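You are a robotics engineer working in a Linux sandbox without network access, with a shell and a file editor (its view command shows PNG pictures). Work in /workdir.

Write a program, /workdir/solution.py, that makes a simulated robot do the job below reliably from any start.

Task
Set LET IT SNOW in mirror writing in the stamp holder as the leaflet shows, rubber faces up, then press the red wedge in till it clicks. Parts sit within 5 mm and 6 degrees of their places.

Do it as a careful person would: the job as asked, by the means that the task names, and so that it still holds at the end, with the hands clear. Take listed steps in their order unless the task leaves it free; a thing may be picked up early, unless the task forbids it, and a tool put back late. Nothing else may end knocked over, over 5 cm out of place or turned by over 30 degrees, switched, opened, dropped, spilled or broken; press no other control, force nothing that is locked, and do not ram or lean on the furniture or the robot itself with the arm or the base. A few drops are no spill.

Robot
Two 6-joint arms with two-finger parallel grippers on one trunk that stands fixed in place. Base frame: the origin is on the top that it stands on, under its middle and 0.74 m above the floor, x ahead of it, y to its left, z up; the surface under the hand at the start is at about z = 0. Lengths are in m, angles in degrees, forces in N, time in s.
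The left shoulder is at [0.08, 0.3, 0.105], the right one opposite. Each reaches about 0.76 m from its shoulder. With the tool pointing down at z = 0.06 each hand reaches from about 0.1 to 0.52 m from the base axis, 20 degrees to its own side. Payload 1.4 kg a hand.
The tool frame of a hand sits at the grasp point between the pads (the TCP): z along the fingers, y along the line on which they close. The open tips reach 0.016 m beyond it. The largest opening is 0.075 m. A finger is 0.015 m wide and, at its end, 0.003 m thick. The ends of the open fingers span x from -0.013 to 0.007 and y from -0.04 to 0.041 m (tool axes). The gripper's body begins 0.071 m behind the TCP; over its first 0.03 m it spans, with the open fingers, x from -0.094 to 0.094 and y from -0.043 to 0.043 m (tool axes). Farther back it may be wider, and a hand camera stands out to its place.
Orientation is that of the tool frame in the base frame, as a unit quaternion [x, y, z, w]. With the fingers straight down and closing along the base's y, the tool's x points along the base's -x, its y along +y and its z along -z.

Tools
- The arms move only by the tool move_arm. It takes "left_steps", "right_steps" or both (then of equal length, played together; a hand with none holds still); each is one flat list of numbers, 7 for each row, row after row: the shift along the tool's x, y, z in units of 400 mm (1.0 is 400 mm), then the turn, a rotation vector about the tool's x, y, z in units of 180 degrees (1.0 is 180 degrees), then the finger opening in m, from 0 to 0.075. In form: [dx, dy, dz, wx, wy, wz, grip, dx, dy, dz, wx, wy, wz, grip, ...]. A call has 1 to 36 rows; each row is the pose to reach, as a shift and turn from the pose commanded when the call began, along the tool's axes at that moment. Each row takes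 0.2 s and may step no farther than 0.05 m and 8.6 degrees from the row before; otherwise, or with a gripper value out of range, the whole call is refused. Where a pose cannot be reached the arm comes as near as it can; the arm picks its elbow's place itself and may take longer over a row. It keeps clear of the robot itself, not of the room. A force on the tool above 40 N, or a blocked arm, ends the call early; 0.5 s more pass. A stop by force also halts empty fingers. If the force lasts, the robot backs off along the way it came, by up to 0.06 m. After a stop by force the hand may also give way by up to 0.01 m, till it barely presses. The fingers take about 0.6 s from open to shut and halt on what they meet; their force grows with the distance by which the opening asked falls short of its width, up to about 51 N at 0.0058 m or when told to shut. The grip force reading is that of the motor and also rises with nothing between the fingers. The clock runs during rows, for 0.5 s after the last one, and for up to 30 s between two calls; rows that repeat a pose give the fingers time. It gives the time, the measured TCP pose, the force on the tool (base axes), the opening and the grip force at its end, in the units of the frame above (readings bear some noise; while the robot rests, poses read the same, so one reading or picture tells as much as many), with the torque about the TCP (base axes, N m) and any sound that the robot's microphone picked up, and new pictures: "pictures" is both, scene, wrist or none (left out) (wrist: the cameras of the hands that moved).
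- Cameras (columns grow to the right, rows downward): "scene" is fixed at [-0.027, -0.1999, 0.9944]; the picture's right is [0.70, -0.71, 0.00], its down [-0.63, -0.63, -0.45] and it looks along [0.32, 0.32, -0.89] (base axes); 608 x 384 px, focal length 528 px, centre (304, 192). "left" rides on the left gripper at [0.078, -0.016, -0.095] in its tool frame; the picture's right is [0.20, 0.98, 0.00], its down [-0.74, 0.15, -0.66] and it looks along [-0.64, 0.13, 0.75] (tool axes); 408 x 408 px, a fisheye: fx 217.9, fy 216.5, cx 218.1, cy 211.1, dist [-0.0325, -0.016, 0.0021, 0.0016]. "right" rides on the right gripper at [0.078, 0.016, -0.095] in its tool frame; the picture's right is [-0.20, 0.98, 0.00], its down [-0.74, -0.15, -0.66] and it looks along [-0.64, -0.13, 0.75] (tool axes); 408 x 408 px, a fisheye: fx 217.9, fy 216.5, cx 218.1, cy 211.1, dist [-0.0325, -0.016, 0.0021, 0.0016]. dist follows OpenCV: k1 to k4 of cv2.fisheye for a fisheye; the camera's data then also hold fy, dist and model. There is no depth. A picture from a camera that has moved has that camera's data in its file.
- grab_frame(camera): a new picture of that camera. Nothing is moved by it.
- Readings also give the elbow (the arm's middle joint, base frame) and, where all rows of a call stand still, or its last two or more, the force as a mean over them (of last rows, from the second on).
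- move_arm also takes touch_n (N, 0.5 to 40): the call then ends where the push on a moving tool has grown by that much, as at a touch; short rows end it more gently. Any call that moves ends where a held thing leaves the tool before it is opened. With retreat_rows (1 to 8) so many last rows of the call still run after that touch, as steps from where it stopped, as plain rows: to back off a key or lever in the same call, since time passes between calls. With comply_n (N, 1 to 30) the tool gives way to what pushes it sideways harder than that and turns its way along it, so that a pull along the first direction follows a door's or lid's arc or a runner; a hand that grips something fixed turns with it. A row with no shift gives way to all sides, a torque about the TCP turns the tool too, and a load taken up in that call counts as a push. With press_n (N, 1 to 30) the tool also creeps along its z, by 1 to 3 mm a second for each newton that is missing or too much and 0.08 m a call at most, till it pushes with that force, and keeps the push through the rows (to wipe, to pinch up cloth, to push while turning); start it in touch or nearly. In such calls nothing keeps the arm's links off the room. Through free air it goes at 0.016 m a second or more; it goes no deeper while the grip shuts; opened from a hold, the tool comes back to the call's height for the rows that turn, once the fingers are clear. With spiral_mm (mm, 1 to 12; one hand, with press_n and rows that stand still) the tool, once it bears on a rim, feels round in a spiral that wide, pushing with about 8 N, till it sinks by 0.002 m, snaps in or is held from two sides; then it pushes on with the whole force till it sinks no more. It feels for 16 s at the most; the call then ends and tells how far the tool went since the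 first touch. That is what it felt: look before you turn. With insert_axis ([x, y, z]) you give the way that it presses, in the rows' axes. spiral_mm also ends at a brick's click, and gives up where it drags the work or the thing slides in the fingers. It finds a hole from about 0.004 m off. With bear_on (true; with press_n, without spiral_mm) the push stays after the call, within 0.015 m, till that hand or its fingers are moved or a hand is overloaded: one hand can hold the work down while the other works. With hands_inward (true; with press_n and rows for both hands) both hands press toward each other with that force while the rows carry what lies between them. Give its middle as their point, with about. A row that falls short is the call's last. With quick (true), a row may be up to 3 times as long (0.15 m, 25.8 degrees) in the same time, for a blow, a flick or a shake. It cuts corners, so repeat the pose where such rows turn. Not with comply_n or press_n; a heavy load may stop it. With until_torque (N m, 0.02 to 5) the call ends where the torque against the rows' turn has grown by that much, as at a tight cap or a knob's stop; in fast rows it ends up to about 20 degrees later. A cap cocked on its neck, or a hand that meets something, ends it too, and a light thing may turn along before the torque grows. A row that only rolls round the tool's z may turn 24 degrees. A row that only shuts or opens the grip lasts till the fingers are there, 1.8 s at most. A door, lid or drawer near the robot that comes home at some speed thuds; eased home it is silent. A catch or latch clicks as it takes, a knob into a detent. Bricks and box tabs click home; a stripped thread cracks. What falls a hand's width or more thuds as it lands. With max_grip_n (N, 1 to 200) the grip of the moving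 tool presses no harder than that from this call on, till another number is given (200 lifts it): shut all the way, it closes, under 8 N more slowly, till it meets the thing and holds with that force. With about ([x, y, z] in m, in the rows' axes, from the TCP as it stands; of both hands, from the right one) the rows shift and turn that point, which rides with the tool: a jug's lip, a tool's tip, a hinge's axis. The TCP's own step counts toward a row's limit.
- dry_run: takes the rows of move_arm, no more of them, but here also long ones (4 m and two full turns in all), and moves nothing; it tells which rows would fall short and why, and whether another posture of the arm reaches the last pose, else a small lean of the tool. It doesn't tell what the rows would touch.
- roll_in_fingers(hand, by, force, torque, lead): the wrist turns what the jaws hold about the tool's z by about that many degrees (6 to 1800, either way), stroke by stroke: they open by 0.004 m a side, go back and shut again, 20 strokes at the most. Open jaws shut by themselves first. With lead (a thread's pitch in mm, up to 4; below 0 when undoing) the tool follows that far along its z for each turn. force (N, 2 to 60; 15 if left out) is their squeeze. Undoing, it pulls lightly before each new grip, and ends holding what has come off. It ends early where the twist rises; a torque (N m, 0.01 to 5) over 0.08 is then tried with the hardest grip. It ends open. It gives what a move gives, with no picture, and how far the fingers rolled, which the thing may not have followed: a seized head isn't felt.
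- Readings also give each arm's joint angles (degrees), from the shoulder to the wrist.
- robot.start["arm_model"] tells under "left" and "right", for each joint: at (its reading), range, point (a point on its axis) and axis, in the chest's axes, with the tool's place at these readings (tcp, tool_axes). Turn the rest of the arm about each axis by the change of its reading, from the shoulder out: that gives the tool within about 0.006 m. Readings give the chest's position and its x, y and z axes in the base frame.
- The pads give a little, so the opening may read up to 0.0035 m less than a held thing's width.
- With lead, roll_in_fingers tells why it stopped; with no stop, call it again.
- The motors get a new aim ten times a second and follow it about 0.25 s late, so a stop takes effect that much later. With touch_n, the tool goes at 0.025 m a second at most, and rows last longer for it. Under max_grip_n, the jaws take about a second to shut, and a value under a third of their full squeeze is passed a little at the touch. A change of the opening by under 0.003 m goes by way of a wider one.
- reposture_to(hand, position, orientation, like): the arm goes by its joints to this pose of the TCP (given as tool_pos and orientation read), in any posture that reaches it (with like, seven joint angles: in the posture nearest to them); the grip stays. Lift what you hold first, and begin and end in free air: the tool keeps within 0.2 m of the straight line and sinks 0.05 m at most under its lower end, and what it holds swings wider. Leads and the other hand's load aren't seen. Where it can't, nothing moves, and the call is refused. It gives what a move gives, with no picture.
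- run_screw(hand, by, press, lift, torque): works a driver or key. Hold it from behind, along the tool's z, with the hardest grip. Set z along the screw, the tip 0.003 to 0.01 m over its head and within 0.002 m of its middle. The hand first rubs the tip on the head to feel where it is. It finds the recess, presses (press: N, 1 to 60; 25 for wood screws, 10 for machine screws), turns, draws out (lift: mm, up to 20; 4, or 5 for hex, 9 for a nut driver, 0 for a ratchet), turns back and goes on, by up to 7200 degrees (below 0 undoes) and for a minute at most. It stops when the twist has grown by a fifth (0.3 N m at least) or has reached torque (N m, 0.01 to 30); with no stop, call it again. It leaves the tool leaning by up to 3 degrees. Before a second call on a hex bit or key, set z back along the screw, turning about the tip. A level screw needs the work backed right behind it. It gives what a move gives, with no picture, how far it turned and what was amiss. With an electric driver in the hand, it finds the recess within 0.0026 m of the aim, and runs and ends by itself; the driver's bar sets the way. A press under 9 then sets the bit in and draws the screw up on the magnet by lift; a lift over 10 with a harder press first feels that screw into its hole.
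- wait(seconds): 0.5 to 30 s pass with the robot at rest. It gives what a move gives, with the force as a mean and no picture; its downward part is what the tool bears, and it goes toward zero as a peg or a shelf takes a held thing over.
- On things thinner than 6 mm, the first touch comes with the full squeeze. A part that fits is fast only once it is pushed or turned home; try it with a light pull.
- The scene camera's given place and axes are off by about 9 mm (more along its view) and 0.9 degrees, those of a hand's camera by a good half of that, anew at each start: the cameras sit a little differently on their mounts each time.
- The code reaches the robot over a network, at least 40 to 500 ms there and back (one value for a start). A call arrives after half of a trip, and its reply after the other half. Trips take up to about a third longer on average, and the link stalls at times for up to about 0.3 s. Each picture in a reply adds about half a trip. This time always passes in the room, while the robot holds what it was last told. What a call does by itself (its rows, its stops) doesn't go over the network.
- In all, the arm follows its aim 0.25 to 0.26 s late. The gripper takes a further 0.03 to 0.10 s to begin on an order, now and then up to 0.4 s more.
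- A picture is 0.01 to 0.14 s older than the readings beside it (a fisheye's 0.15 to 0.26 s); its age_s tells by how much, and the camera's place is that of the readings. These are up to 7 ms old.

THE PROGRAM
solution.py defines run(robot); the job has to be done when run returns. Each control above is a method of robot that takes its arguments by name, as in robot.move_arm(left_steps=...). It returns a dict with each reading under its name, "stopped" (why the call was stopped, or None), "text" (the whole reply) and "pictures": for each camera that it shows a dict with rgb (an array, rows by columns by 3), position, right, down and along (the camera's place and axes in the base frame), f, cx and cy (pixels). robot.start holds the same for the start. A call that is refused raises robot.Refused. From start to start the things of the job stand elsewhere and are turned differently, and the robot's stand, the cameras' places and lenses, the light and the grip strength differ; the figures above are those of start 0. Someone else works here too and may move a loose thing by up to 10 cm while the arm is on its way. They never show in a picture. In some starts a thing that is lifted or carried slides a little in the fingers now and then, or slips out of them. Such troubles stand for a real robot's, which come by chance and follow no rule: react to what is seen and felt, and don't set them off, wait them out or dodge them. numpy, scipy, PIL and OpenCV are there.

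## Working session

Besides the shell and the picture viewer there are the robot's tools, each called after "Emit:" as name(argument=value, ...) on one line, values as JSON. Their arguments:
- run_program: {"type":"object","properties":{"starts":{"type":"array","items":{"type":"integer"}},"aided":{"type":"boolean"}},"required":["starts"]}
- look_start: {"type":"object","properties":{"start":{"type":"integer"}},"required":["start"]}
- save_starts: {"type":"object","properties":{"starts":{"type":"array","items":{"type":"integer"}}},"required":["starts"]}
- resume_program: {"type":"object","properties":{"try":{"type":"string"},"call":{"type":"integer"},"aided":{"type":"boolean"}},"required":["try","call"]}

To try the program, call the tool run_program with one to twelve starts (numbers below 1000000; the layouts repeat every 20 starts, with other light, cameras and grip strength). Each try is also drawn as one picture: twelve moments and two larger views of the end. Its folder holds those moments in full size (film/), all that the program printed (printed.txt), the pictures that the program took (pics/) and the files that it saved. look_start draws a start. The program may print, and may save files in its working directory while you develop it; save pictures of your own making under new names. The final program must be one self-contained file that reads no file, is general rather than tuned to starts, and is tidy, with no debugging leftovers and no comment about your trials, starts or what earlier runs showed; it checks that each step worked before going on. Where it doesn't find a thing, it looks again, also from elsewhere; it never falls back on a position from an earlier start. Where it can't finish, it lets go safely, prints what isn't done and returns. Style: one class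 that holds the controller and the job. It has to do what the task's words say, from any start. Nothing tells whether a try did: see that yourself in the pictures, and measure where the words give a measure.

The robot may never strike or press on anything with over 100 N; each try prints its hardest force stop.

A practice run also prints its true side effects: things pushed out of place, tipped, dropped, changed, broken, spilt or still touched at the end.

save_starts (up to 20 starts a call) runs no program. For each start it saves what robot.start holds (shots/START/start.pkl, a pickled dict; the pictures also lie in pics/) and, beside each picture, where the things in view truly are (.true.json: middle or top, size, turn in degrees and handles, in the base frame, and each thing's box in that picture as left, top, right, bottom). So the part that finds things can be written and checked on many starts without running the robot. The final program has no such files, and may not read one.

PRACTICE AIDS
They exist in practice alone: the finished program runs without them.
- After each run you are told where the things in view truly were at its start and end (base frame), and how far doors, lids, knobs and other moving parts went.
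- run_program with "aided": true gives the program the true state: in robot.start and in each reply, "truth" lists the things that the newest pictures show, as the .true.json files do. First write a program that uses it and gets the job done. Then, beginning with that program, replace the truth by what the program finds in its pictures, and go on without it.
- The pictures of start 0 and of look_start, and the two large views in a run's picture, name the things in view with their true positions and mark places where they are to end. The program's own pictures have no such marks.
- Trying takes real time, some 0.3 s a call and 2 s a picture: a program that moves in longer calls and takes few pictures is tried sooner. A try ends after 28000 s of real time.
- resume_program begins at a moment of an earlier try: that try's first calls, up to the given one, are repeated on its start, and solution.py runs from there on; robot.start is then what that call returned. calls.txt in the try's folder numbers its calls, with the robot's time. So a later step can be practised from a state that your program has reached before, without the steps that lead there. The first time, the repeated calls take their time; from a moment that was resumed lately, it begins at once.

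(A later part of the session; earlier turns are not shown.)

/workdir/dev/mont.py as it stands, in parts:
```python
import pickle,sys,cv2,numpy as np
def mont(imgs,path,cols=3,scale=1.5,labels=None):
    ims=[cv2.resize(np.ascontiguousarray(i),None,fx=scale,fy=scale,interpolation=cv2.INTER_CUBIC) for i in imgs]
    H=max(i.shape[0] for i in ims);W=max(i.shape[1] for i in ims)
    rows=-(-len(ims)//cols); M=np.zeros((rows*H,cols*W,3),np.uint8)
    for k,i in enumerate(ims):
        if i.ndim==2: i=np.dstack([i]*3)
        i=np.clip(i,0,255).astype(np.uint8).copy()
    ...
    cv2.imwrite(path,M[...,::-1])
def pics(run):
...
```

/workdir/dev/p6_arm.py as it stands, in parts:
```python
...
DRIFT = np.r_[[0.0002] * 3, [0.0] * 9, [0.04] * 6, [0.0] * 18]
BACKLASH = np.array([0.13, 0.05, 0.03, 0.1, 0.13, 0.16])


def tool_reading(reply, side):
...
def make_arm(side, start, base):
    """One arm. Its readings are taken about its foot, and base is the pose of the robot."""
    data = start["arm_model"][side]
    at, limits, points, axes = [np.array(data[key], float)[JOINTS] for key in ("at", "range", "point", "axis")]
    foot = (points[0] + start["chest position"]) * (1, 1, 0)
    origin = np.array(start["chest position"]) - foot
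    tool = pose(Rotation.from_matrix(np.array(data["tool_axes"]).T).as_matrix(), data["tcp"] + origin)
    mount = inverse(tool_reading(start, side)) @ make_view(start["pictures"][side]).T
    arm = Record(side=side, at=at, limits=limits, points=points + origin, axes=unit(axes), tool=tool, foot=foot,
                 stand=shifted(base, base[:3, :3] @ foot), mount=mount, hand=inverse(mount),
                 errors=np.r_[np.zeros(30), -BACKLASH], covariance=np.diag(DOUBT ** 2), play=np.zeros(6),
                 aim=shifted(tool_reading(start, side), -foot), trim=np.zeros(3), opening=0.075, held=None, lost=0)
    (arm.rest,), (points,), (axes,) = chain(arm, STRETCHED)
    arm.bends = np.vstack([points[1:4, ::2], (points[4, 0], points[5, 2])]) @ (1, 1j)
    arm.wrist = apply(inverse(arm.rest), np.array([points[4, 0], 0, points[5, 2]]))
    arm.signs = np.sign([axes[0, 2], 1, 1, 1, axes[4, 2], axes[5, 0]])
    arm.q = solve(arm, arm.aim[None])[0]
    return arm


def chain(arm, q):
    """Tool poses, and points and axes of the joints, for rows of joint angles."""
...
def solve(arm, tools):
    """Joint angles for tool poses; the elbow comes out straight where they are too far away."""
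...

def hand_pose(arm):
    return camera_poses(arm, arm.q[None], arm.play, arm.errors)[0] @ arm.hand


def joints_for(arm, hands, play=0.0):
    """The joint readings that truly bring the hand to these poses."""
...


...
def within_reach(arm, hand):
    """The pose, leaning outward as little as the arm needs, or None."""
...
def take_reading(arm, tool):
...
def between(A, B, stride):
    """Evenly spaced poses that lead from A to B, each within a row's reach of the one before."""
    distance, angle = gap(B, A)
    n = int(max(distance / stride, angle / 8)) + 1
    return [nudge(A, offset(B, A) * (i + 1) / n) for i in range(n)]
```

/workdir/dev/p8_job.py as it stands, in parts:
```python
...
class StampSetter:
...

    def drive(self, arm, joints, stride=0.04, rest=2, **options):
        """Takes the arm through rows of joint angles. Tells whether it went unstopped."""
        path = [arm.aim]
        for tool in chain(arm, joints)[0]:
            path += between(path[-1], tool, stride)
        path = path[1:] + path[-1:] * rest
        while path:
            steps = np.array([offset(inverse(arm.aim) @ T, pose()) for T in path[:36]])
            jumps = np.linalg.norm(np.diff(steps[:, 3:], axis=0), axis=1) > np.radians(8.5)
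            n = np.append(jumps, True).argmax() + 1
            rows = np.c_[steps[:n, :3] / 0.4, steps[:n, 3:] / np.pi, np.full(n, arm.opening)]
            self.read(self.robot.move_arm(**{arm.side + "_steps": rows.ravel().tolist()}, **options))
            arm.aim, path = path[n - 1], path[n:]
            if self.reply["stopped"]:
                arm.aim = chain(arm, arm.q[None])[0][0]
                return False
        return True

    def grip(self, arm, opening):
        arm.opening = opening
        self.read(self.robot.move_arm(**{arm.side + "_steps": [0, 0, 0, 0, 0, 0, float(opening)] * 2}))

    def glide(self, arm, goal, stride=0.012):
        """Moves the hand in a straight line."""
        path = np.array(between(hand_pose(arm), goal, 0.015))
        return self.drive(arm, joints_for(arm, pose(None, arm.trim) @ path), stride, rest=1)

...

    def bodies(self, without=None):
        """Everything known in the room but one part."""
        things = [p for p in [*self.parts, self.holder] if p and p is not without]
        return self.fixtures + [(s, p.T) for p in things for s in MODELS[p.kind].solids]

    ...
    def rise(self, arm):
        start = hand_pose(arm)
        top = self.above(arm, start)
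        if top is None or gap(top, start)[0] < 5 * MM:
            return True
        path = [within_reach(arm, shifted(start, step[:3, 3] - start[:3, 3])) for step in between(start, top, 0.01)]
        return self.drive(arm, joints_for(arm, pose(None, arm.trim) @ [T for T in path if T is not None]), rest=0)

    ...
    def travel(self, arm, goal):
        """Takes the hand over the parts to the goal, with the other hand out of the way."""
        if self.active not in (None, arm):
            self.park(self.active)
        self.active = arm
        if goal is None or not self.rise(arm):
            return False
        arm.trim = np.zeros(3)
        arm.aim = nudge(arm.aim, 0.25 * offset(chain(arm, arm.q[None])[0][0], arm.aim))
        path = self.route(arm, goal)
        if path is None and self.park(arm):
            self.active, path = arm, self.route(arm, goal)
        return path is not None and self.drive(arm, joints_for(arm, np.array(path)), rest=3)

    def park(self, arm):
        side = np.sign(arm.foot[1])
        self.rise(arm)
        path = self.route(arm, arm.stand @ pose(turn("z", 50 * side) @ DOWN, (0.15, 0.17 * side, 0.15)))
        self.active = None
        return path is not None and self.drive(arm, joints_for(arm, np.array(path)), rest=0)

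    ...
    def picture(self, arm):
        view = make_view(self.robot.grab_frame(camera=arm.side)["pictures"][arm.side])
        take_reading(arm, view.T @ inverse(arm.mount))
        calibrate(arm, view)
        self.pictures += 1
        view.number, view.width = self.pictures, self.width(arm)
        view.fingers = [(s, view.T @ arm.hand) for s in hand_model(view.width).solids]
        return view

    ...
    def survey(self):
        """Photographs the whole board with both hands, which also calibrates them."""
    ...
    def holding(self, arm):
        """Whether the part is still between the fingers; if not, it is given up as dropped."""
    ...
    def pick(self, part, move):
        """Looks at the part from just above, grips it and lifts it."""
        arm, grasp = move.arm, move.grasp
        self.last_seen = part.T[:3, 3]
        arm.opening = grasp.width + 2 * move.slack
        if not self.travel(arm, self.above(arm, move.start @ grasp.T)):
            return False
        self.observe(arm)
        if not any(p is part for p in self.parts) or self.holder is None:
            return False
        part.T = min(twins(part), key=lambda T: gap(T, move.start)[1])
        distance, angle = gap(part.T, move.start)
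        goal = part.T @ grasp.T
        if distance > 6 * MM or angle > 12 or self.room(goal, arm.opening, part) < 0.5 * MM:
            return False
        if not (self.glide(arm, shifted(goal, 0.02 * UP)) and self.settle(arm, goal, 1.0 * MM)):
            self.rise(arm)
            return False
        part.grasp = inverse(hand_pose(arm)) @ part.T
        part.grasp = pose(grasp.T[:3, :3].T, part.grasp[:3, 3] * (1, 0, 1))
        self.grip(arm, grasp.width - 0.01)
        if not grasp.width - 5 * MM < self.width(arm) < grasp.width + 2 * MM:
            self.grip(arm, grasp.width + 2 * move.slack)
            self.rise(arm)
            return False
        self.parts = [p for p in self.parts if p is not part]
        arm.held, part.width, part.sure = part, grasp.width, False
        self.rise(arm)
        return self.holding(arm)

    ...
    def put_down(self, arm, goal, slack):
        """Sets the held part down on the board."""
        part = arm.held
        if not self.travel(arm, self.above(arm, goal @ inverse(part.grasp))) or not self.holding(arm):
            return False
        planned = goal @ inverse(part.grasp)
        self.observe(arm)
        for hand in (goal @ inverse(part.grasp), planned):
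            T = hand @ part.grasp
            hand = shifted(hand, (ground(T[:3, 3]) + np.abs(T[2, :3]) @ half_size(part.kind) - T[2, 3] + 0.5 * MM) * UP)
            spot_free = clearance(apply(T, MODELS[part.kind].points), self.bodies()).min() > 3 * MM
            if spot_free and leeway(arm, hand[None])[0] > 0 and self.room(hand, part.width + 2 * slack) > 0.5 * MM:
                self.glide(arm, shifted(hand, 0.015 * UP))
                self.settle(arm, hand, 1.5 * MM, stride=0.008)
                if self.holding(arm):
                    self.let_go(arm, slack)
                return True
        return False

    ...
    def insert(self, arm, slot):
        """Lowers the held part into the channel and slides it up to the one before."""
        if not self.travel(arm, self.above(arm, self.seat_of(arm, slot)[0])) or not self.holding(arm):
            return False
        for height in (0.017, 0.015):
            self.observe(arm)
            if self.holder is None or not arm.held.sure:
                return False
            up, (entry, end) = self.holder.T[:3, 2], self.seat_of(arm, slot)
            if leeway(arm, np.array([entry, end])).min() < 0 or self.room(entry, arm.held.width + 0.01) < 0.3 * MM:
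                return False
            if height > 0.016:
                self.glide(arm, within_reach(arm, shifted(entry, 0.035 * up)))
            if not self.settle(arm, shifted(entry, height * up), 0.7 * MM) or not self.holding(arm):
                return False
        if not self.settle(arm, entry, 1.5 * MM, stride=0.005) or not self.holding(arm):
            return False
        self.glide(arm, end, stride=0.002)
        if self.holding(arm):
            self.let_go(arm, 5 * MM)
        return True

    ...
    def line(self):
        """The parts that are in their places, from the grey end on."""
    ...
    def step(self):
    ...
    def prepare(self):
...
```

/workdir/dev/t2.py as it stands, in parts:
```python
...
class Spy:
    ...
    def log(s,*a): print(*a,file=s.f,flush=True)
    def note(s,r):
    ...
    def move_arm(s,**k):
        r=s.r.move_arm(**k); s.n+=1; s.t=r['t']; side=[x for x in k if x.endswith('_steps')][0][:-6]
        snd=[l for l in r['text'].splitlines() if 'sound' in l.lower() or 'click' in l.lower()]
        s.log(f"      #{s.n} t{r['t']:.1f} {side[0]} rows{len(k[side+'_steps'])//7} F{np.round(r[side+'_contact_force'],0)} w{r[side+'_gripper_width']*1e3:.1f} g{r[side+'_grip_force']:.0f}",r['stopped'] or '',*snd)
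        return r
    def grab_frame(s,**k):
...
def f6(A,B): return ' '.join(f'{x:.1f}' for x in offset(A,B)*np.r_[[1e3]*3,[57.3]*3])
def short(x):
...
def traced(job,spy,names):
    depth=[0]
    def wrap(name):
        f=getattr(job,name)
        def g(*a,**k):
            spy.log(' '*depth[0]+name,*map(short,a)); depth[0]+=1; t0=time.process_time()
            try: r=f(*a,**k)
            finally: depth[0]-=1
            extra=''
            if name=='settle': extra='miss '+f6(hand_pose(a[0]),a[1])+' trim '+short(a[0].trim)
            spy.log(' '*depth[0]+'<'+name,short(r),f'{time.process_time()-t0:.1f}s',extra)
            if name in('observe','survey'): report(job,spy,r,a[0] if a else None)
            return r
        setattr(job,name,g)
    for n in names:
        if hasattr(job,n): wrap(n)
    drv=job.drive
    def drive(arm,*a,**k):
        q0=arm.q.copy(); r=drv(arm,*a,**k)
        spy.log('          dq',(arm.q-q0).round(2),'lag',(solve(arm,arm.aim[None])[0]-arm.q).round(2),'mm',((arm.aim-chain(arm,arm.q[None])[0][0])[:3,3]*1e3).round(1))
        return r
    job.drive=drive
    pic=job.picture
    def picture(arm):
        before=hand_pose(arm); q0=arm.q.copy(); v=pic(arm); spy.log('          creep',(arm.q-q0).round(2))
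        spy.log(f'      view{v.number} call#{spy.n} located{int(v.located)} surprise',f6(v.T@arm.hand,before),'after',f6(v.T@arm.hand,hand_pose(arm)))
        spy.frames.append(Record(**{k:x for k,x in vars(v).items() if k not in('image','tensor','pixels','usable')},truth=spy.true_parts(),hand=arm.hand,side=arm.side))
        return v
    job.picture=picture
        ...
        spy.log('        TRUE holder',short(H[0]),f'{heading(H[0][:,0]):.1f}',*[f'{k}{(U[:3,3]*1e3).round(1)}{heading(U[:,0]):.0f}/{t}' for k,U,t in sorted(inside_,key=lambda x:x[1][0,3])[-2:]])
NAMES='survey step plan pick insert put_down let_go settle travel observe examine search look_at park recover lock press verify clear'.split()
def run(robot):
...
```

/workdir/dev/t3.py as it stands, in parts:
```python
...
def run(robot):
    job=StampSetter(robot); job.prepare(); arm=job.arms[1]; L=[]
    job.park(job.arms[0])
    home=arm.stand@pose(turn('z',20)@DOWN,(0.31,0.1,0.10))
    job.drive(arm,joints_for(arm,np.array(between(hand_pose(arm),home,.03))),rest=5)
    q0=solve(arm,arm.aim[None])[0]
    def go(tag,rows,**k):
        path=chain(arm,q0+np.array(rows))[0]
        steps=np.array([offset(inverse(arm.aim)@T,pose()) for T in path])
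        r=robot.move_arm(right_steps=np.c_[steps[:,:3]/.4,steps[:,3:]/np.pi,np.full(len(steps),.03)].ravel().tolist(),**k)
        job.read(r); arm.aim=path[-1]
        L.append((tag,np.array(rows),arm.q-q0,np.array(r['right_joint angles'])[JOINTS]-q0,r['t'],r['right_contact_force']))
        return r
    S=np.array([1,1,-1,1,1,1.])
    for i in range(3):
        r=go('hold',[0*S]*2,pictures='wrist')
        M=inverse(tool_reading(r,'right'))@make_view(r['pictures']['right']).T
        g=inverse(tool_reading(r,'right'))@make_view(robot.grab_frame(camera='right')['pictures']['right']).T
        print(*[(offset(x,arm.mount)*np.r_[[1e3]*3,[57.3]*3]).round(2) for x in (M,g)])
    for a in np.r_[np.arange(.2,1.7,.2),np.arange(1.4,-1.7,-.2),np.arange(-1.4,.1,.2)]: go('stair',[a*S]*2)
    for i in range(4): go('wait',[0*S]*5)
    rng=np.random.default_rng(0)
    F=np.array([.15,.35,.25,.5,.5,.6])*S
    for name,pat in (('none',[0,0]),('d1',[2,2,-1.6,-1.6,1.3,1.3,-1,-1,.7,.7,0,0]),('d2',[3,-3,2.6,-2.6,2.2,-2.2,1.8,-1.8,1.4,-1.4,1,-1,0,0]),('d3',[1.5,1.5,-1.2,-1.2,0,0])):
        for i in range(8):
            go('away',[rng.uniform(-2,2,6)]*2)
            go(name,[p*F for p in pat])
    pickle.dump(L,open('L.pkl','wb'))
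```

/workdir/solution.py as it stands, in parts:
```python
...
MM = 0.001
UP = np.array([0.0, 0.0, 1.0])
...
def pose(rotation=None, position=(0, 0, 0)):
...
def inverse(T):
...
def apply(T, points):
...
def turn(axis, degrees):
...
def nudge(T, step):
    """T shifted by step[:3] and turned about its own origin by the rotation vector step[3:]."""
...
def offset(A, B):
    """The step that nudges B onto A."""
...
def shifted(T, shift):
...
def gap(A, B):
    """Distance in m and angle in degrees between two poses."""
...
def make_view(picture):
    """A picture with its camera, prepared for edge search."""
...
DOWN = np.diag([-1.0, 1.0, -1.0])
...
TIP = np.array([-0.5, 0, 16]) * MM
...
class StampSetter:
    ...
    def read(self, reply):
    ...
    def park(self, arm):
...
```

```bash
cd /workdir/dev; cat > c2.py <<'EOF'
from lib import *
L=pickle.load(open(sys.argv[1],'rb'))
S=np.array([1,1,-1,1,1,1.])
for tag,rows,q,qj,t,F in L:
    if tag in('hold','stair','wait'): print(tag,f'{rows[-1][0]:5.1f}',(q*S).round(2),((qj-q)*S).round(1),np.round(F))
for name in('none','d1','d2','d3'):
    Q=np.array([q*S for tag,rows,q,*_ in L if tag==name]); print(name,'mean',Q.mean(0),'sd',Q.std(0))
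EOF
python c2.py ../runs/012_start2/L.pkl
```

```text
hold   0.0 [-0.16  0.31  0.45  0.53 -0.52  0.15] [0.  0.1 0.1 0.1 0.  0. ] [1. 1. 0.]
hold   0.0 [-0.15  0.29  0.42  0.52 -0.52  0.15] [0.  0.1 0.1 0.1 0.  0. ] [ 0. -1.  1.]
hold   0.0 [-0.15  0.29  0.42  0.52 -0.52  0.15] [ 0.  -0.   0.1  0.1  0.   0. ] [1. 1. 0.]
stair   0.2 [ 0.05  0.35  0.44  0.62 -0.31  0.13] [ 0.  -0.1 -0.  -0.1  0.   0. ] [2. 1. 1.]
stair   0.4 [ 0.27  0.27  0.38  0.57 -0.07  0.24] [-0.   0.   0.  -0.  -0.  -0.1] [ 1.  0. -0.]
stair   0.6 [ 0.3   0.31  0.49  0.51 -0.05  0.26] [-0.   0.1  0.1  0.1 -0.1 -0.1] [-1. -1. -0.]
stair   0.8 [0.68 0.62 0.68 0.69 0.37 0.18] [-0.  -0.  -0.1 -0.1  0.  -0. ] [-3. -1. -1.]
stair   1.0 [0.81 0.7  0.85 0.81 0.48 0.2 ] [-0.  -0.1 -0.1 -0.1  0.   0.1] [-2. -1. -1.]
stair   1.2 [1.05 1.21 1.35 1.08 0.78 0.55] [ 0.   0.1  0.1  0.1  0.  -0.1] [-2. -1. -1.]
stair   1.4 [1.15 1.19 1.3  1.05 0.78 0.65] [0.  0.1 0.1 0.1 0.  0. ] [-2. -1. -1.]
stair   1.6 [1.27 1.2  1.35 1.08 0.78 0.77] [-0.   0.1  0.1  0.2  0.  -0. ] [-1. -0. -0.]
stair   1.4 [1.27 1.23 1.38 1.09 0.78 0.77] [-0.   0.1  0.   0.1  0.  -0. ] [-1.  0. -1.]
stair   1.2 [1.15 1.17 1.37 1.13 0.78 0.77] [ 0.   0.   0.1  0.   0.  -0. ] [-1.  0.  0.]
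stair   1.0 [1.   1.16 1.14 1.04 0.76 0.84] [-0.   0.   0.1  0.1  0.  -0.1] [-0.  0. -1.]
stair   0.8 [0.93 1.18 1.2  1.08 0.87 0.8 ] [-0.1 -0.   0.   0.1 -0.1 -0. ] [ 2.  0. -0.]
stair   0.6 [0.67 0.78 0.68 0.95 0.76 0.75] [-0.  -0.1 -0.1 -0.1 -0.1  0. ] [ 1.  1. -0.]
stair   0.4 [0.57 0.78 0.69 0.95 0.76 0.77] [-0.  -0.1 -0.1 -0.1 -0.1 -0. ] [ 2.  1. -0.]
stair   0.2 [0.1  0.65 0.63 0.73 0.35 0.76] [-0.  -0.1 -0.1 -0.1  0.  -0.1] [1. 0. 1.]
stair   0.0 [0.12 0.55 0.51 0.6  0.37 0.79] [-0.1  0.   0.   0.   0.  -0.1] [ 2.  1. -0.]
stair  -0.2 [-0.32  0.23  0.12  0.23 -0.05  0.23] [0.1 0.1 0.  0.  0.  0. ] [ 1. -0. -1.]
stair  -0.4 [-0.46  0.25  0.23  0.31 -0.05  0.09] [ 0.  -0.1 -0.1 -0.1  0.  -0. ] [2. 1. 1.]
stair  -0.6 [-0.68 -0.   -0.26 -0.08 -0.37 -0.13] [ 0.  -0.1 -0.1 -0.1 -0.  -0. ] [2. 2. 0.]
stair  -0.8 [-0.8  -0.22 -0.42 -0.15 -0.47 -0.25] [ 0.1 -0.  -0.1 -0.1  0.1  0. ] [2. 1. 0.]
stair  -1.0 [-1.02 -0.4  -0.63 -0.55 -0.65 -0.47] [-0.   0.1  0.   0.2 -0.1 -0.1] [3. 1. 0.]
stair  -1.2 [-1.22 -0.86 -1.03 -0.96 -0.83 -0.79] [-0.  -0.1 -0.1 -0.1 -0.1 -0. ] [ 0.  0. -0.]
stair  -1.4 [-1.18 -0.86 -0.95 -0.99 -0.81 -0.76] [-0.1 -0.1 -0.  -0.1 -0.1 -0.1] [-0. -0. -1.]
stair  -1.6 [-1.51 -1.19 -1.26 -1.24 -1.13 -1.2 ] [-0.  -0.  -0.  -0.  -0.1 -0. ] [2. 0. 2.]
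stair  -1.4 [-1.51 -1.19 -1.26 -1.24 -1.13 -1.2 ] [-0.  -0.  -0.  -0.  -0.1 -0. ] [3. 1. 1.]
stair  -1.2 [-1.22 -1.13 -1.29 -1.34 -1.13 -1.25] [-0.  0.  0. -0.  0.  0.] [-1. -0. -0.]
stair  -1.0 [-1.15 -1.09 -1.05 -1.27 -1.23 -1.28] [ 0.  -0.  -0.1  0.   0.1  0. ] [-1. -1. -0.]
stair  -0.8 [-0.82 -0.81 -0.7  -0.94 -1.02 -1.09] [-0.  -0.   0.  -0.  -0.1 -0. ] [-2. -1. -1.]
stair  -0.6 [-0.75 -0.84 -0.71 -0.92 -1.02 -1.13] [ 0.   0.   0.  -0.  -0.1 -0. ] [-2. -1. -0.]
stair  -0.4 [-0.63 -0.55 -0.44 -0.72 -1.05 -1.01] [-0.  -0.1 -0.  -0.   0.  -0. ] [-2. -1. -0.]
stair  -0.2 [-0.23 -0.09  0.04 -0.32 -0.75 -0.51] [ 0.1 -0.  -0.   0.1  0.  -0. ] [-3. -1. -1.]
stair  -0.0 [-0.22  0.    0.17 -0.16 -0.77 -0.5 ] [ 0.1 -0.1 -0.2 -0.1  0.1  0.1] [-2. -0. -0.]
wait   0.0 [-0.17 -0.07  0.09 -0.27 -0.64 -0.44] [ 0.  -0.  -0.1  0.  -0.1  0. ] [-2. -1. -0.]
wait   0.0 [-0.15 -0.07  0.1  -0.27 -0.64 -0.43] [ 0.  -0.1  0.   0.  -0.1 -0. ] [-2. -1.  0.]
wait   0.0 [-0.16 -0.04  0.13 -0.26 -0.64 -0.43] [ 0.  -0.1 -0.  -0.  -0.1 -0. ] [-2.  0. -0.]
wait   0.0 [-0.16 -0.04  0.13 -0.26 -0.64 -0.43] [ 0.  -0.1 -0.  -0.  -0.1 -0. ] [-2. -0. -1.]
none mean [-0.06 -0.14 -0.09 -0.01  0.18 -0.05] sd [0.09 0.21 0.2  0.4  0.22 0.3 ]
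d1 mean [-0.01  0.04  0.14  0.16 -0.07 -0.09] sd [0.05 0.16 0.13 0.11 0.04 0.07]
d2 mean [ 0.05 -0.    0.02  0.04 -0.    0.  ] sd [0.04 0.07 0.13 0.13 0.1  0.11]
d3 mean [-0.01 -0.06 -0.08 -0.03 -0.12 -0.08] sd [0.07 0.12 0.2  0.16 0.11 0.11]
```

```bash
cd /workdir/dev; python - <<'EOF'
s=open('t3.py').read()
a=s.index("    for i in range(3):"); b=s.index("    for a in np.r_")
s=s[:a]+s[b:]
s=s.replace("    for i in range(4): go('wait',[0*S]*5)\n","")
a=s.index("    for name,pat in"); b=s.index("        for i in range(8)")
s=s[:a]+"    for name,pat in (('none',[0,0]),('d1',[2.8,-2.5,2.2,-1.9,1.6,-1.3,1,0,0]),('d2',[3,-3,2.6,-2.6,2.2,-2.2,1.8,-1.8,1.4,-1.4,1,-1,0,0]),('d3',[2.2,-2.2,2.2,-2.2,2.2,-2.2,0])):\n"+s[b:]
s=s.replace("np.r_[np.arange(.2,1.7,.2),np.arange(1.4,-1.7,-.2),np.arange(-1.4,.1,.2)]","np.r_[np.arange(.5,3.1,.5),np.arange(2.5,-3.1,-.5),np.arange(-2.5,.1,.5)]")
open('t3.py','w').write(s)
EOF
cat p[0-9]_*.py t3.py > ../solution.py
cat > c2.py <<'EOF'
from lib import *
for f in sys.argv[1:]:
    L=pickle.load(open(f,'rb'))
    S=np.array([1,1,-1,1,1,1.])
    st=[(rows[-1]*S,q*S) for tag,rows,q,*_ in L if tag=='stair']
    lag=np.array([a-b for a,b in st]); up=np.r_[lag[3:6],lag[-3:]].mean(0); dn=lag[9:18].mean(0)
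    print(f,'band',(up-dn)/2,'bias',(up+dn)/2)
    for name in('none','d1','d2','d3'):
        Q=np.array([q*S for tag,rows,q,*_ in L if tag==name]); print('  ',name,'mean',Q.mean(0),'sd',Q.std(0))
EOF
```

```text
(no output)
```

Emit:
run_program(starts=[0,14,17], aided=true)

```text
start 0: the program ran to its end; ended at 131 s after 90 calls; force stops 0; side effects: none; picture: runs/013_start0/film.png
truly, at the start (base frame, m): stamp holder middle [0.161, 0.08, 0.019], turned 105.0 degrees; letter w stamp middle [0.402, 0.404, 0.024], turned 139.0 degrees; letter o stamp middle [0.243, 0.35, 0.024], turned 114.0 degrees; letter n stamp middle [0.453, -0.127, 0.024], turned 84.0 degrees; letter s stamp middle [0.428, 0.187, 0.024], turned 48.0 degrees; snowflake stamp middle [0.433, 0.136, 0.024], turned 119.0 degrees; letter t stamp middle [0.365, -0.109, 0.024], turned -121.0 degrees; letter i stamp middle [0.461, -0.065, 0.024], turned -53.0 degrees; snowflake stamp middle [0.338, 0.392, 0.024], turned -103.0 degrees; letter t stamp middle [0.3, -0.001, 0.024], turned -124.0 degrees; letter e stamp middle [0.274, 0.068, 0.024], turned 100.0 degrees; letter l stamp middle [0.291, 0.286, 0.024], turned -57.0 degrees; locking wedge middle [0.331, 0.065, 0.025], turned 146.0 degrees; letter h stamp middle [0.407, 0.352, 0.024], turned -89.0 degrees; letter a stamp middle [0.341, 0.14, 0.024], turned -89.0 degrees; blue project board middle [0.316, 0.14, 0.009], turned -89.0 degrees
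truly, at the end (base frame, m): stamp holder middle [0.161, 0.08, 0.019], turned 105.0 degrees; letter w stamp middle [0.402, 0.404, 0.024], turned 139.0 degrees; letter o stamp middle [0.243, 0.35, 0.024], turned 114.0 degrees; letter n stamp middle [0.453, -0.127, 0.024], turned 84.0 degrees; letter s stamp middle [0.428, 0.187, 0.024], turned 48.0 degrees; snowflake stamp middle [0.433, 0.136, 0.024], turned 119.0 degrees; letter t stamp middle [0.365, -0.109, 0.024], turned -121.0 degrees; letter i stamp middle [0.461, -0.065, 0.024], turned -53.0 degrees; snowflake stamp middle [0.338, 0.392, 0.024], turned -103.0 degrees; letter t stamp middle [0.3, -0.001, 0.024], turned -124.0 degrees; letter e stamp middle [0.274, 0.068, 0.024], turned 100.0 degrees; letter l stamp middle [0.291, 0.286, 0.024], turned -57.0 degrees; locking wedge middle [0.331, 0.065, 0.025], turned 146.0 degrees; letter h stamp middle [0.407, 0.352, 0.024], turned -89.0 degrees; letter a stamp middle [0.341, 0.14, 0.024], turned -89.0 degrees; blue project board middle [0.316, 0.14, 0.009], turned -89.0 degrees

start 14: the program ran to its end; ended at 140 s after 90 calls; force stops 0; side effects: none; picture: runs/013_start14/film.png
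truly, at the start (base frame, m): stamp holder middle [0.31, 0.22, 0.021], turned -90.0 degrees; letter w stamp middle [0.431, 0.083, 0.024], turned -69.0 degrees; letter o stamp middle [0.336, 0.407, 0.024], turned 62.0 degrees; letter n stamp middle [0.247, 0.152, 0.024], turned 89.0 degrees; letter s stamp middle [0.466, -0.066, 0.024], turned 144.0 degrees; snowflake stamp middle [0.465, 0.223, 0.024], turned -8.0 degrees; letter t stamp middle [0.344, -0.08, 0.024], turned -46.0 degrees; letter i stamp middle [0.264, 0.045, 0.024], turned -146.0 degrees; snowflake stamp middle [0.393, 0.506, 0.024], turned -91.0 degrees; letter t stamp middle [0.509, 0.043, 0.024], turned -155.0 degrees; letter e stamp middle [0.256, 0.341, 0.024], turned 10.0 degrees; letter l stamp middle [0.24, 0.193, 0.024], turned -166.0 degrees; locking wedge middle [0.255, 0.252, 0.025], turned 8.0 degrees; letter a stamp middle [0.395, 0.22, 0.024], turned -90.0 degrees; blue project board middle [0.37, 0.22, 0.009], turned -90.0 degrees; letter h stamp middle [0.465, 0.43, 0.024], turned -90.0 degrees
truly, at the end (base frame, m): stamp holder middle [0.31, 0.22, 0.021], turned -90.0 degrees; letter w stamp middle [0.431, 0.083, 0.024], turned -69.0 degrees; letter o stamp middle [0.336, 0.407, 0.024], turned 62.0 degrees; letter n stamp middle [0.247, 0.152, 0.024], turned 89.0 degrees; letter s stamp middle [0.466, -0.066, 0.024], turned 144.0 degrees; snowflake stamp middle [0.465, 0.223, 0.024], turned -8.0 degrees; letter t stamp middle [0.344, -0.08, 0.024], turned -46.0 degrees; letter i stamp middle [0.264, 0.045, 0.024], turned -146.0 degrees; snowflake stamp middle [0.393, 0.506, 0.024], turned -91.0 degrees; letter t stamp middle [0.509, 0.043, 0.024], turned -155.0 degrees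; letter e stamp middle [0.256, 0.341, 0.024], turned 10.0 degrees; letter l stamp middle [0.24, 0.193, 0.024], turned -166.0 degrees; locking wedge middle [0.255, 0.252, 0.025], turned 8.0 degrees; letter h stamp middle [0.465, 0.43, 0.024], turned -90.0 degrees; blue project board middle [0.37, 0.22, 0.009], turned -90.0 degrees; letter a stamp middle [0.395, 0.22, 0.024], turned -90.0 degrees

start 17: the program ran to its end; ended at 154 s after 90 calls; force stops 0; side effects: none; picture: runs/013_start17/film.png
truly, at the start (base frame, m): stamp holder middle [0.26, 0.12, 0.021], turned -90.0 degrees; letter w stamp middle [0.44, 0.154, 0.024], turned -54.0 degrees; letter o stamp middle [0.329, 0.023, 0.024], turned 37.0 degrees; letter n stamp middle [0.34, -0.036, 0.024], turned -28.0 degrees; letter s stamp middle [0.443, 0.221, 0.024], turned 69.0 degrees; snowflake stamp middle [0.292, 0.338, 0.024], turned -172.0 degrees; letter t stamp middle [0.459, 0.356, 0.024], turned 78.0 degrees; letter i stamp middle [0.393, 0.159, 0.024], turned -30.0 degrees; snowflake stamp middle [0.184, 0.092, 0.024], turned 172.0 degrees; letter t stamp middle [0.171, 0.005, 0.024], turned 178.0 degrees; letter e stamp middle [0.443, 0.04, 0.024], turned 81.0 degrees; letter l stamp middle [0.304, -0.158, 0.024], turned -68.0 degrees; locking wedge middle [0.387, -0.01, 0.025], turned 14.0 degrees; letter h stamp middle [0.415, 0.33, 0.024], turned -90.0 degrees; letter a stamp middle [0.345, 0.12, 0.024], turned -90.0 degrees; blue project board middle [0.32, 0.12, 0.009], turned -90.0 degrees
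truly, at the end (base frame, m): stamp holder middle [0.26, 0.12, 0.021], turned -90.0 degrees; letter w stamp middle [0.44, 0.154, 0.024], turned -54.0 degrees; letter o stamp middle [0.329, 0.023, 0.024], turned 37.0 degrees; letter n stamp middle [0.34, -0.036, 0.024], turned -28.0 degrees; letter s stamp middle [0.443, 0.221, 0.024], turned 69.0 degrees; snowflake stamp middle [0.292, 0.338, 0.024], turned -172.0 degrees; letter t stamp middle [0.459, 0.356, 0.024], turned 78.0 degrees; letter i stamp middle [0.393, 0.159, 0.024], turned -30.0 degrees; snowflake stamp middle [0.184, 0.092, 0.024], turned 172.0 degrees; letter t stamp middle [0.171, 0.005, 0.024], turned 178.0 degrees; letter e stamp middle [0.443, 0.04, 0.024], turned 81.0 degrees; letter l stamp middle [0.304, -0.158, 0.024], turned -68.0 degrees; locking wedge middle [0.387, -0.01, 0.025], turned 14.0 degrees; letter h stamp middle [0.415, 0.33, 0.024], turned -90.0 degrees; letter a stamp middle [0.345, 0.12, 0.024], turned -90.0 degrees; blue project board middle [0.32, 0.12, 0.009], turned -90.0 degrees
```

```bash
cd /workdir/dev; python c2.py ../runs/013*/L.pkl
```

```text
../runs/013_start0/L.pkl band [0.04 0.23 0.08 0.41 0.52 0.38] bias [-0.03 -0.03 -0.   -0.02  0.05 -0.08]
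   none mean [ 0.01 -0.    0.12  0.06  0.25  0.  ] sd [0.08 0.25 0.22 0.38 0.33 0.24]
   d1 mean [0.04 0.1  0.09 0.11 0.05 0.16] sd [0.07 0.06 0.09 0.14 0.17 0.1 ]
   d2 mean [ 0.03  0.01 -0.07 -0.09 -0.    0.04] sd [0.05 0.06 0.07 0.04 0.12 0.05]
   d3 mean [-0.02 -0.09 -0.16 -0.17 -0.06 -0.03] sd [0.04 0.1  0.11 0.1  0.09 0.11]
../runs/013_start14/L.pkl band [0.05 0.31 0.21 0.43 0.45 0.66] bias [-0.05 -0.12 -0.08  0.   -0.07 -0.05]
   none mean [ 0.05 -0.13 -0.16 -0.09  0.32 -0.02] sd [0.07 0.34 0.23 0.43 0.27 0.3 ]
   d1 mean [-0.03  0.02 -0.01 -0.02  0.15  0.11] sd [0.09 0.07 0.15 0.05 0.19 0.2 ]
   d2 mean [ 0.08 -0.07 -0.23 -0.15  0.1  -0.13] sd [0.08 0.07 0.1  0.09 0.11 0.16]
   d3 mean [ 0.03 -0.12 -0.21 -0.19  0.02 -0.12] sd [0.06 0.09 0.09 0.08 0.09 0.12]
../runs/013_start17/L.pkl band [0.09 0.36 0.28 0.46 0.46 0.4 ] bias [ 0.   -0.04  0.    0.05 -0.13  0.04]
   none mean [ 0.08  0.06  0.14 -0.02  0.39  0.03] sd [0.13 0.3  0.31 0.49 0.31 0.27]
   d1 mean [ 0.11  0.07 -0.06 -0.06  0.24  0.03] sd [0.07 0.11 0.17 0.13 0.19 0.14]
   d2 mean [ 0.1  -0.06 -0.24 -0.17  0.21 -0.03] sd [0.07 0.1  0.14 0.11 0.06 0.09]
   d3 mean [ 0.06 -0.21 -0.38 -0.34  0.09 -0.1 ] sd [0.09 0.2  0.18 0.07 0.14 0.1 ]
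```

```bash
cd /workdir/dev; python - <<'EOF'
s=open('p6_arm.py').read()
s=s.replace("trim=np.zeros(3), ","")
s=s.replace("BACKLASH = np.array([0.13, 0.05, 0.03, 0.1, 0.13, 0.16])\n","BACKLASH = np.array([0.13, 0.05, 0.03, 0.1, 0.13, 0.16])\nFRICTION = np.array([0.12, 0.33, -0.24, 0.48, 0.5, 0.55])\n")
s=s.replace("angle / 8)) + 1","angle / min(8, 200 * stride))) + 1")
s+='''

def dithered(arm, path):
    """The path with a fine tremor that dies away at its end, so that the joints do not stick short of it."""
    swing = np.r_[[2.3] * (len(path) - 1), np.linspace(2.8, 1.0, 10), 0]
    swing[-2::-2] *= -1
    return list(chain(arm, solve(arm, np.array(path + path[-1:] * 10)) + np.outer(swing, FRICTION))[0])
'''
open('p6_arm.py','w').write(s)
s=open('p8_job.py').read()
s=s.replace('''    def drive(self, arm, joints, stride=0.04, rest=2, **options):''','''    def drive(self, arm, joints, stride=0.04, fine=False):''')
s=s.replace("        path = path[1:] + path[-1:] * rest\n","        path = dithered(arm, path[1:]) if fine else path[1:]\n")
s=s.replace("rows.ravel().tolist()}, **options))","rows.ravel().tolist()}))")
s=s.replace('''                return False
        return True

    def grip(self, arm, opening):
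        arm.opening = opening
        self.read(self.robot.move_arm(**{arm.side + "_steps": [0, 0, 0, 0, 0, 0, float(opening)] * 2}))
''','''                return False
        arm.play = arm.play * (not fine)
        return True

    def hold(self, arm, opening, rows=2, **options):
        arm.opening = opening
        self.read(self.robot.move_arm(**{arm.side + "_steps": [0, 0, 0, 0, 0, 0, float(opening)] * rows}, **options))
''')
s=s.replace("self.grip(","self.hold(")
a=s.index("    def glide("); b=s.index("    def bodies(")
s=s[:a]+'''    def glide(self, arm, goal, stride=0.01):
        """Moves the hand in a straight line; tells how far the fingertips stay from the goal."""
        self.drive(arm, joints_for(arm, np.array(between(hand_pose(arm), goal, 0.03))), stride, fine=True)
        return np.linalg.norm(apply(goal, TIP) - apply(hand_pose(arm), TIP))

    def settle(self, arm, goal, tolerance):
        """Glides to a goal in free air and makes up what the soft joints fall short by."""
        for _ in range(3):
            miss = self.glide(arm, goal)
            if miss < tolerance:
                break
            arm.aim = nudge(arm.aim, 0.6 * offset(tool_pose(arm), arm.aim))
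        return miss < tolerance + 1.5 * MM

'''+s[b:]
s=s.replace("arm.aim = chain(arm, arm.q[None])[0][0]","arm.aim = tool_pose(arm)")
s=s.replace("joints_for(arm, pose(None, arm.trim) @ [T for T in path if T is not None]), rest=0)","joints_for(arm, np.array([T for T in path if T is not None])))")
s=s.replace("between(start, top, 0.01)","between(start, top, 0.015)")
s=s.replace('''        arm.trim = np.zeros(3)
        arm.aim = nudge(arm.aim, 0.25 * offset(chain(arm, arm.q[None])[0][0], arm.aim))
''','''        if gap(tool_pose(arm), arm.aim)[0] > 7 * MM:
            self.hold(arm, arm.opening, rows=5)
            arm.aim = tool_pose(arm)
''')
s=s.replace("np.array(path)), rest=3)","np.array(path)))").replace("np.array(path)), rest=0)","np.array(path)))")
s=s.replace('''        view = make_view(self.robot.grab_frame(camera=arm.side)["pictures"][arm.side])
        take_reading(arm, view.T @ inverse(arm.mount))
''','''        self.hold(arm, arm.opening, rows=3, pictures="wrist")
        view = make_view(self.reply["pictures"][arm.side])
''')
s=s.replace('''        if not (self.glide(arm, shifted(goal, 0.02 * UP)) and self.settle(arm, goal, 1.0 * MM)):
''','''        if not self.settle(arm, shifted(goal, 0.022 * UP), 1.2 * MM) or self.glide(arm, goal, 0.006) > 3 * MM:
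''')
s=s.replace('''                self.glide(arm, shifted(hand, 0.015 * UP))
                self.settle(arm, hand, 1.5 * MM, stride=0.008)
''','''                self.settle(arm, shifted(hand, 0.015 * UP), 1.5 * MM)
                self.glide(arm, hand, 0.005)
''')
s=s.replace('''        if not self.settle(arm, entry, 1.5 * MM, stride=0.005) or not self.holding(arm):
            return False
        self.glide(arm, end, stride=0.002)
''','''        if self.glide(arm, entry, 0.002) > 3 * MM or not self.holding(arm):
            return False
        self.glide(arm, end, 0.002)
''')
s=s.replace('''            if height > 0.016:
                self.glide(arm, within_reach(arm, shifted(entry, 0.035 * up)))
''','''            if height > 0.016:
                self.drive(arm, joints_for(arm, within_reach(arm, shifted(entry, 0.035 * up))[None]))
''')
open('p8_job.py','w').write(s)
s=open('p6_arm.py').read()
s=s.replace("def hand_pose(arm):",'''def tool_pose(arm):
    """The tool as the robot reads it."""
    return chain(arm, arm.q[None])[0][0]


def hand_pose(arm):''')
open('p6_arm.py','w').write(s)
s=open('t2.py').read()
s=s.replace("r=s.r.move_arm(**k); s.n+=1;","r=s.r.move_arm(**k); s.n+=1; s.note(r) if r.get('pictures') else 0;")
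s=s.replace("if name=='settle': extra='miss '+f6(hand_pose(a[0]),a[1])+' trim '+short(a[0].trim)","if name=='glide': extra='miss '+f6(hand_pose(a[0]),a[1])")
s=s.replace("let_go settle","let_go glide")
a=s.index("    drv=job.drive"); b=s.index("    pic=job.picture")
s=s[:a]+s[b:]
s=s.replace("; spy.log('          creep',(arm.q-q0).round(2))","")
open('t2.py','w').write(s)
EOF
cat > m1.py <<'EOF'
def dev_main(job,spy):
    job.prepare(); job.survey()
    for _ in range(16):
        job.step()
        if any(a.held for a in job.arms) or len(job.line())==12: break
    print(len(job.line()))
EOF
cat p[0-9]_*.py t2.py m1.py > ../solution.py
```

```text
(no output)
```

Emit:
run_program(starts=[2], aided=true)

```text
start 2: the program ran to its end; ended at 107 s after 30 calls; force stops 0; side effects: type w is still touched; picture: runs/014_start2/film.png
truly, at the start (base frame, m): stamp holder middle [0.31, 0.02, 0.021], turned -90.0 degrees; letter w stamp middle [0.437, -0.081, 0.024], turned -109.0 degrees; letter o stamp middle [0.484, -0.168, 0.024], turned -144.0 degrees; letter n stamp middle [0.44, -0.025, 0.024], turned -95.0 degrees; letter s stamp middle [0.254, 0.023, 0.024], turned 96.0 degrees; snowflake stamp middle [0.347, 0.21, 0.024], turned 99.0 degrees; letter t stamp middle [0.451, 0.148, 0.024], turned -32.0 degrees; letter i stamp middle [0.342, -0.289, 0.024], turned 22.0 degrees; snowflake stamp middle [0.509, 0.129, 0.024], turned -108.0 degrees; letter t stamp middle [0.46, -0.225, 0.024], turned 14.0 degrees; letter e stamp middle [0.33, 0.276, 0.024], turned 91.0 degrees; letter l stamp middle [0.493, -0.269, 0.024], turned 124.0 degrees; locking wedge middle [0.269, -0.238, 0.025], turned -86.0 degrees; letter h stamp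 middle [0.465, 0.23, 0.024], turned -90.0 degrees; letter a stamp middle [0.395, 0.02, 0.024], turned -90.0 degrees; blue project board middle [0.37, 0.02, 0.009], turned -90.0 degrees
truly, at the end (base frame, m): stamp holder middle [0.31, 0.02, 0.021], turned -90.0 degrees; letter w stamp middle [0.313, 0.127, 0.055], turned -90.0 degrees; letter o stamp middle [0.484, -0.168, 0.024], turned -144.0 degrees; letter n stamp middle [0.44, -0.025, 0.024], turned -95.0 degrees; letter s stamp middle [0.254, 0.023, 0.024], turned 96.0 degrees; snowflake stamp middle [0.347, 0.21, 0.024], turned 99.0 degrees; letter t stamp middle [0.451, 0.148, 0.024], turned -32.0 degrees; letter i stamp middle [0.342, -0.289, 0.024], turned 22.0 degrees; snowflake stamp middle [0.509, 0.129, 0.024], turned -108.0 degrees; letter t stamp middle [0.46, -0.225, 0.024], turned 14.0 degrees; letter e stamp middle [0.33, 0.276, 0.024], turned 91.0 degrees; letter l stamp middle [0.493, -0.269, 0.024], turned 125.0 degrees; blue project board middle [0.37, 0.02, 0.009], turned -90.0 degrees; letter a stamp middle [0.395, 0.02, 0.024], turned -90.0 degrees; letter h stamp middle [0.465, 0.23, 0.024], turned -90.0 degrees; greeting stamp leaflet middle [0.637, 0.02, 0.133], turned -90.0 degrees
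0
t 106.6 calls 30 pics 10 cpu 33
```

```bash
cd /workdir/runs/014_start2; sed -n '/<survey/,$p' log.txt | grep -v "^ *<\?travel\|observe\|^ *glide\|^ *plan" | cut -c1-170 | head -120
```

```text
<survey None 28.2s 
        known E*HA*STIOTNWw? | 
        TRUE holder [ -0. -60.  21.] 0.0
step
 <plan move(right c1.49 w24 slot0 to[-110.  -60.]) 0.0s 
 pick W@[100.7  67.1  24. ]/-18/up1.00 move(right c1.49 w24 slot0 to[-110.  -60.])
      #19 t74.9 r rows18 F[-1. -1.  0.] w36.0 g0 
      #20 t76.5 r rows3 F[-0. -1.  1.] w36.0 g0 
      view9 call#20 located1 surprise 5.0 -4.4 -0.7 -0.1 -0.3 1.0 after 0.1 -0.1 0.2 -0.0 0.0 -0.0
        known E*HA*STIOTNWw? | holder e[-0.1 -0.1  0. ] 0.1 tilt0
        TRUE holder [ -0. -60.  21.] 0.0
      #21 t82.0 r rows13 F[-0.  0. -1.] w36.0 g0 
  <glide 0.001021 0.0s miss 0.8 -0.0 0.6 -0.0 -0.1 -0.1
      #22 t85.8 r rows14 F[-2. -1. -0.] w36.0 g0 
  <glide 0.00119 0.0s miss -0.6 -0.2 1.0 0.1 -0.1 0.1
      #23 t87.4 r rows2 F[-1. -0. -1.] w23.0 g45 
      #24 t89.2 r rows4 F[ 1.  0. -1.] w23.0 g45 
 <pick True 1.7s 
 insert right 0
      #25 t92.2 r rows9 F[0. 0. 1.] w23.0 g44 
      #26 t93.8 r rows3 F[-1. -0. -1.] w23.0 g45 
      view10 call#26 located1 surprise 0.7 -0.4 -0.4 -0.5 0.1 -0.4 after -0.1 0.0 0.1 -0.1 0.1 -0.1
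        known E*HA*STIOTNw? | holder e[0.7 0.1 0.6] -0.0 tilt0 ; HELD sure1 W e[ 1.3 -0.2  0.7] 0.4 tilt1
        TRUE holder [ -0. -60.  21.] 0.0
      #27 t96.8 r rows1 F[-0.  0.  1.] w23.0 g45 
      #28 t100.2 r rows12 F[0. 1. 1.] w23.0 g45 
  <glide 0.001602 0.0s miss -0.2 0.1 1.6 0.1 0.0 0.0
      #29 t103.4 r rows11 F[2. 3. 1.] w23.0 g45 
  <glide 0.003729 0.0s miss 2.4 -0.0 -2.7 -0.3 -0.5 -0.3
      #30 t106.6 r rows11 F[ 0. -0.  0.] w23.0 g46 
  <glide 0.002528 0.0s miss -1.6 1.3 1.4 0.2 0.3 0.0
 <insert False 1.6s 
<step False 3.4s 
```

```bash
cd /workdir/dev; cat > t3.py <<'EOF'

import pickle
def run(robot):
    job=StampSetter(robot); job.prepare(); arm=job.arms[1]; L=[]
    job.park(job.arms[0])
    rng=np.random.default_rng(0)
    F=np.array([.2,.4,-.35,.52,.52,.55])
    def alt(a): 
        a=np.array(a,float); a[-2::-2]*=-1; return a
    pats={'none':[0,0],'A':alt([*np.linspace(2.2,.8,10),0]),'B':alt([*np.linspace(3.5,1,12),0]),'C':np.repeat(alt([*np.linspace(1.6,.6,6),0]),2),'E':alt([*np.linspace(3,1.6,5),0]),'G':alt([*np.linspace(3,.3,20),0])}
    for where,home in (('far',pose(turn('zy',(20,-15))@DOWN,(0.5,0.0,0.10))),('near',pose(turn('z',20)@DOWN,(0.3,0.0,0.10)))):
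        job.drive(arm,joints_for(arm,np.array(between(hand_pose(arm),arm.stand@home,.03))))
        T0=arm.aim
        def go(tag,path,wig):
            path=chain(arm,solve(arm,np.array(path))+np.outer(wig,F))[0]
            steps=np.array([offset(inverse(arm.aim)@T,pose()) for T in path])
            r=robot.move_arm(right_steps=np.c_[steps[:,:3]/.4,steps[:,3:]/np.pi,np.full(len(steps),.03)].ravel().tolist())
            job.read(r); arm.aim=path[-1]
            L.append((where,tag,(apply(tool_pose(arm),TIP)-apply(arm.aim,TIP))*1e3,arm.q-solve(arm,arm.aim[None])[0]))
        for name,pat in pats.items():
            for i in range(8):
                go('away',[nudge(T0,rng.uniform(-1,1,6)*np.r_[[.006]*3,[.02]*3])]*2,[0,0])
                go(name,[T0]*len(pat),pat)
                if name in('B','G'):
                    if name=='B': go('down plain',[shifted(T0,-z*UP) for z in (.002,.004,.006,.008)],[0]*4)
                    else: go('down dith',[shifted(T0,-z*UP) for z in (0,.002,.004,.006,.008,.008)],alt([2.6]*4+[1.3,0]))
    pickle.dump(L,open('L.pkl','wb'))
EOF
cat p[0-9]_*.py t3.py > ../solution.py
cat > c2.py <<'EOF'
from lib import *
for f in sys.argv[1:]:
    L=pickle.load(open(f,'rb'))
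    for k in dict.fromkeys((w,t) for w,t,*_ in L):
        E=np.array([e for w,t,e,q in L if (w,t)==k]); Q=np.array([q for w,t,e,q in L if (w,t)==k])
        print(k,'mean',E.mean(0).round(1),'sd',E.std(0).round(1),'max',np.abs(E).max(0).round(1),'q sd',Q.std(0))
EOF
```

```text
(no output)
```

Emit:
run_program(starts=[2], aided=true)

```text
start 2: the program ran to its end; ended at 524 s after 227 calls; force stops 0; side effects: none; picture: runs/015_start2/film.png
truly, at the start (base frame, m): stamp holder middle [0.31, 0.02, 0.021], turned -90.0 degrees; letter w stamp middle [0.437, -0.081, 0.024], turned -109.0 degrees; letter o stamp middle [0.484, -0.168, 0.024], turned -144.0 degrees; letter n stamp middle [0.44, -0.025, 0.024], turned -95.0 degrees; letter s stamp middle [0.254, 0.023, 0.024], turned 96.0 degrees; snowflake stamp middle [0.347, 0.21, 0.024], turned 99.0 degrees; letter t stamp middle [0.451, 0.148, 0.024], turned -32.0 degrees; letter i stamp middle [0.342, -0.289, 0.024], turned 22.0 degrees; snowflake stamp middle [0.509, 0.129, 0.024], turned -108.0 degrees; letter t stamp middle [0.46, -0.225, 0.024], turned 14.0 degrees; letter e stamp middle [0.33, 0.276, 0.024], turned 91.0 degrees; letter l stamp middle [0.493, -0.269, 0.024], turned 124.0 degrees; locking wedge middle [0.269, -0.238, 0.025], turned -86.0 degrees; letter h stamp middle [0.465, 0.23, 0.024], turned -90.0 degrees; letter a stamp middle [0.395, 0.02, 0.024], turned -90.0 degrees; blue project board middle [0.37, 0.02, 0.009], turned -90.0 degrees
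truly, at the end (base frame, m): stamp holder middle [0.31, 0.02, 0.021], turned -90.0 degrees; letter w stamp middle [0.437, -0.081, 0.024], turned -109.0 degrees; letter o stamp middle [0.484, -0.168, 0.024], turned -144.0 degrees; letter n stamp middle [0.44, -0.025, 0.024], turned -95.0 degrees; letter s stamp middle [0.254, 0.023, 0.024], turned 96.0 degrees; snowflake stamp middle [0.347, 0.21, 0.024], turned 99.0 degrees; letter t stamp middle [0.451, 0.148, 0.024], turned -32.0 degrees; letter i stamp middle [0.342, -0.289, 0.024], turned 22.0 degrees; snowflake stamp middle [0.509, 0.129, 0.024], turned -108.0 degrees; letter t stamp middle [0.46, -0.225, 0.024], turned 14.0 degrees; letter e stamp middle [0.33, 0.276, 0.024], turned 91.0 degrees; letter l stamp middle [0.493, -0.269, 0.024], turned 124.0 degrees; locking wedge middle [0.269, -0.238, 0.025], turned -86.0 degrees; letter a stamp middle [0.395, 0.02, 0.024], turned -90.0 degrees; blue project board middle [0.37, 0.02, 0.009], turned -90.0 degrees; letter h stamp middle [0.465, 0.23, 0.024], turned -90.0 degrees
```

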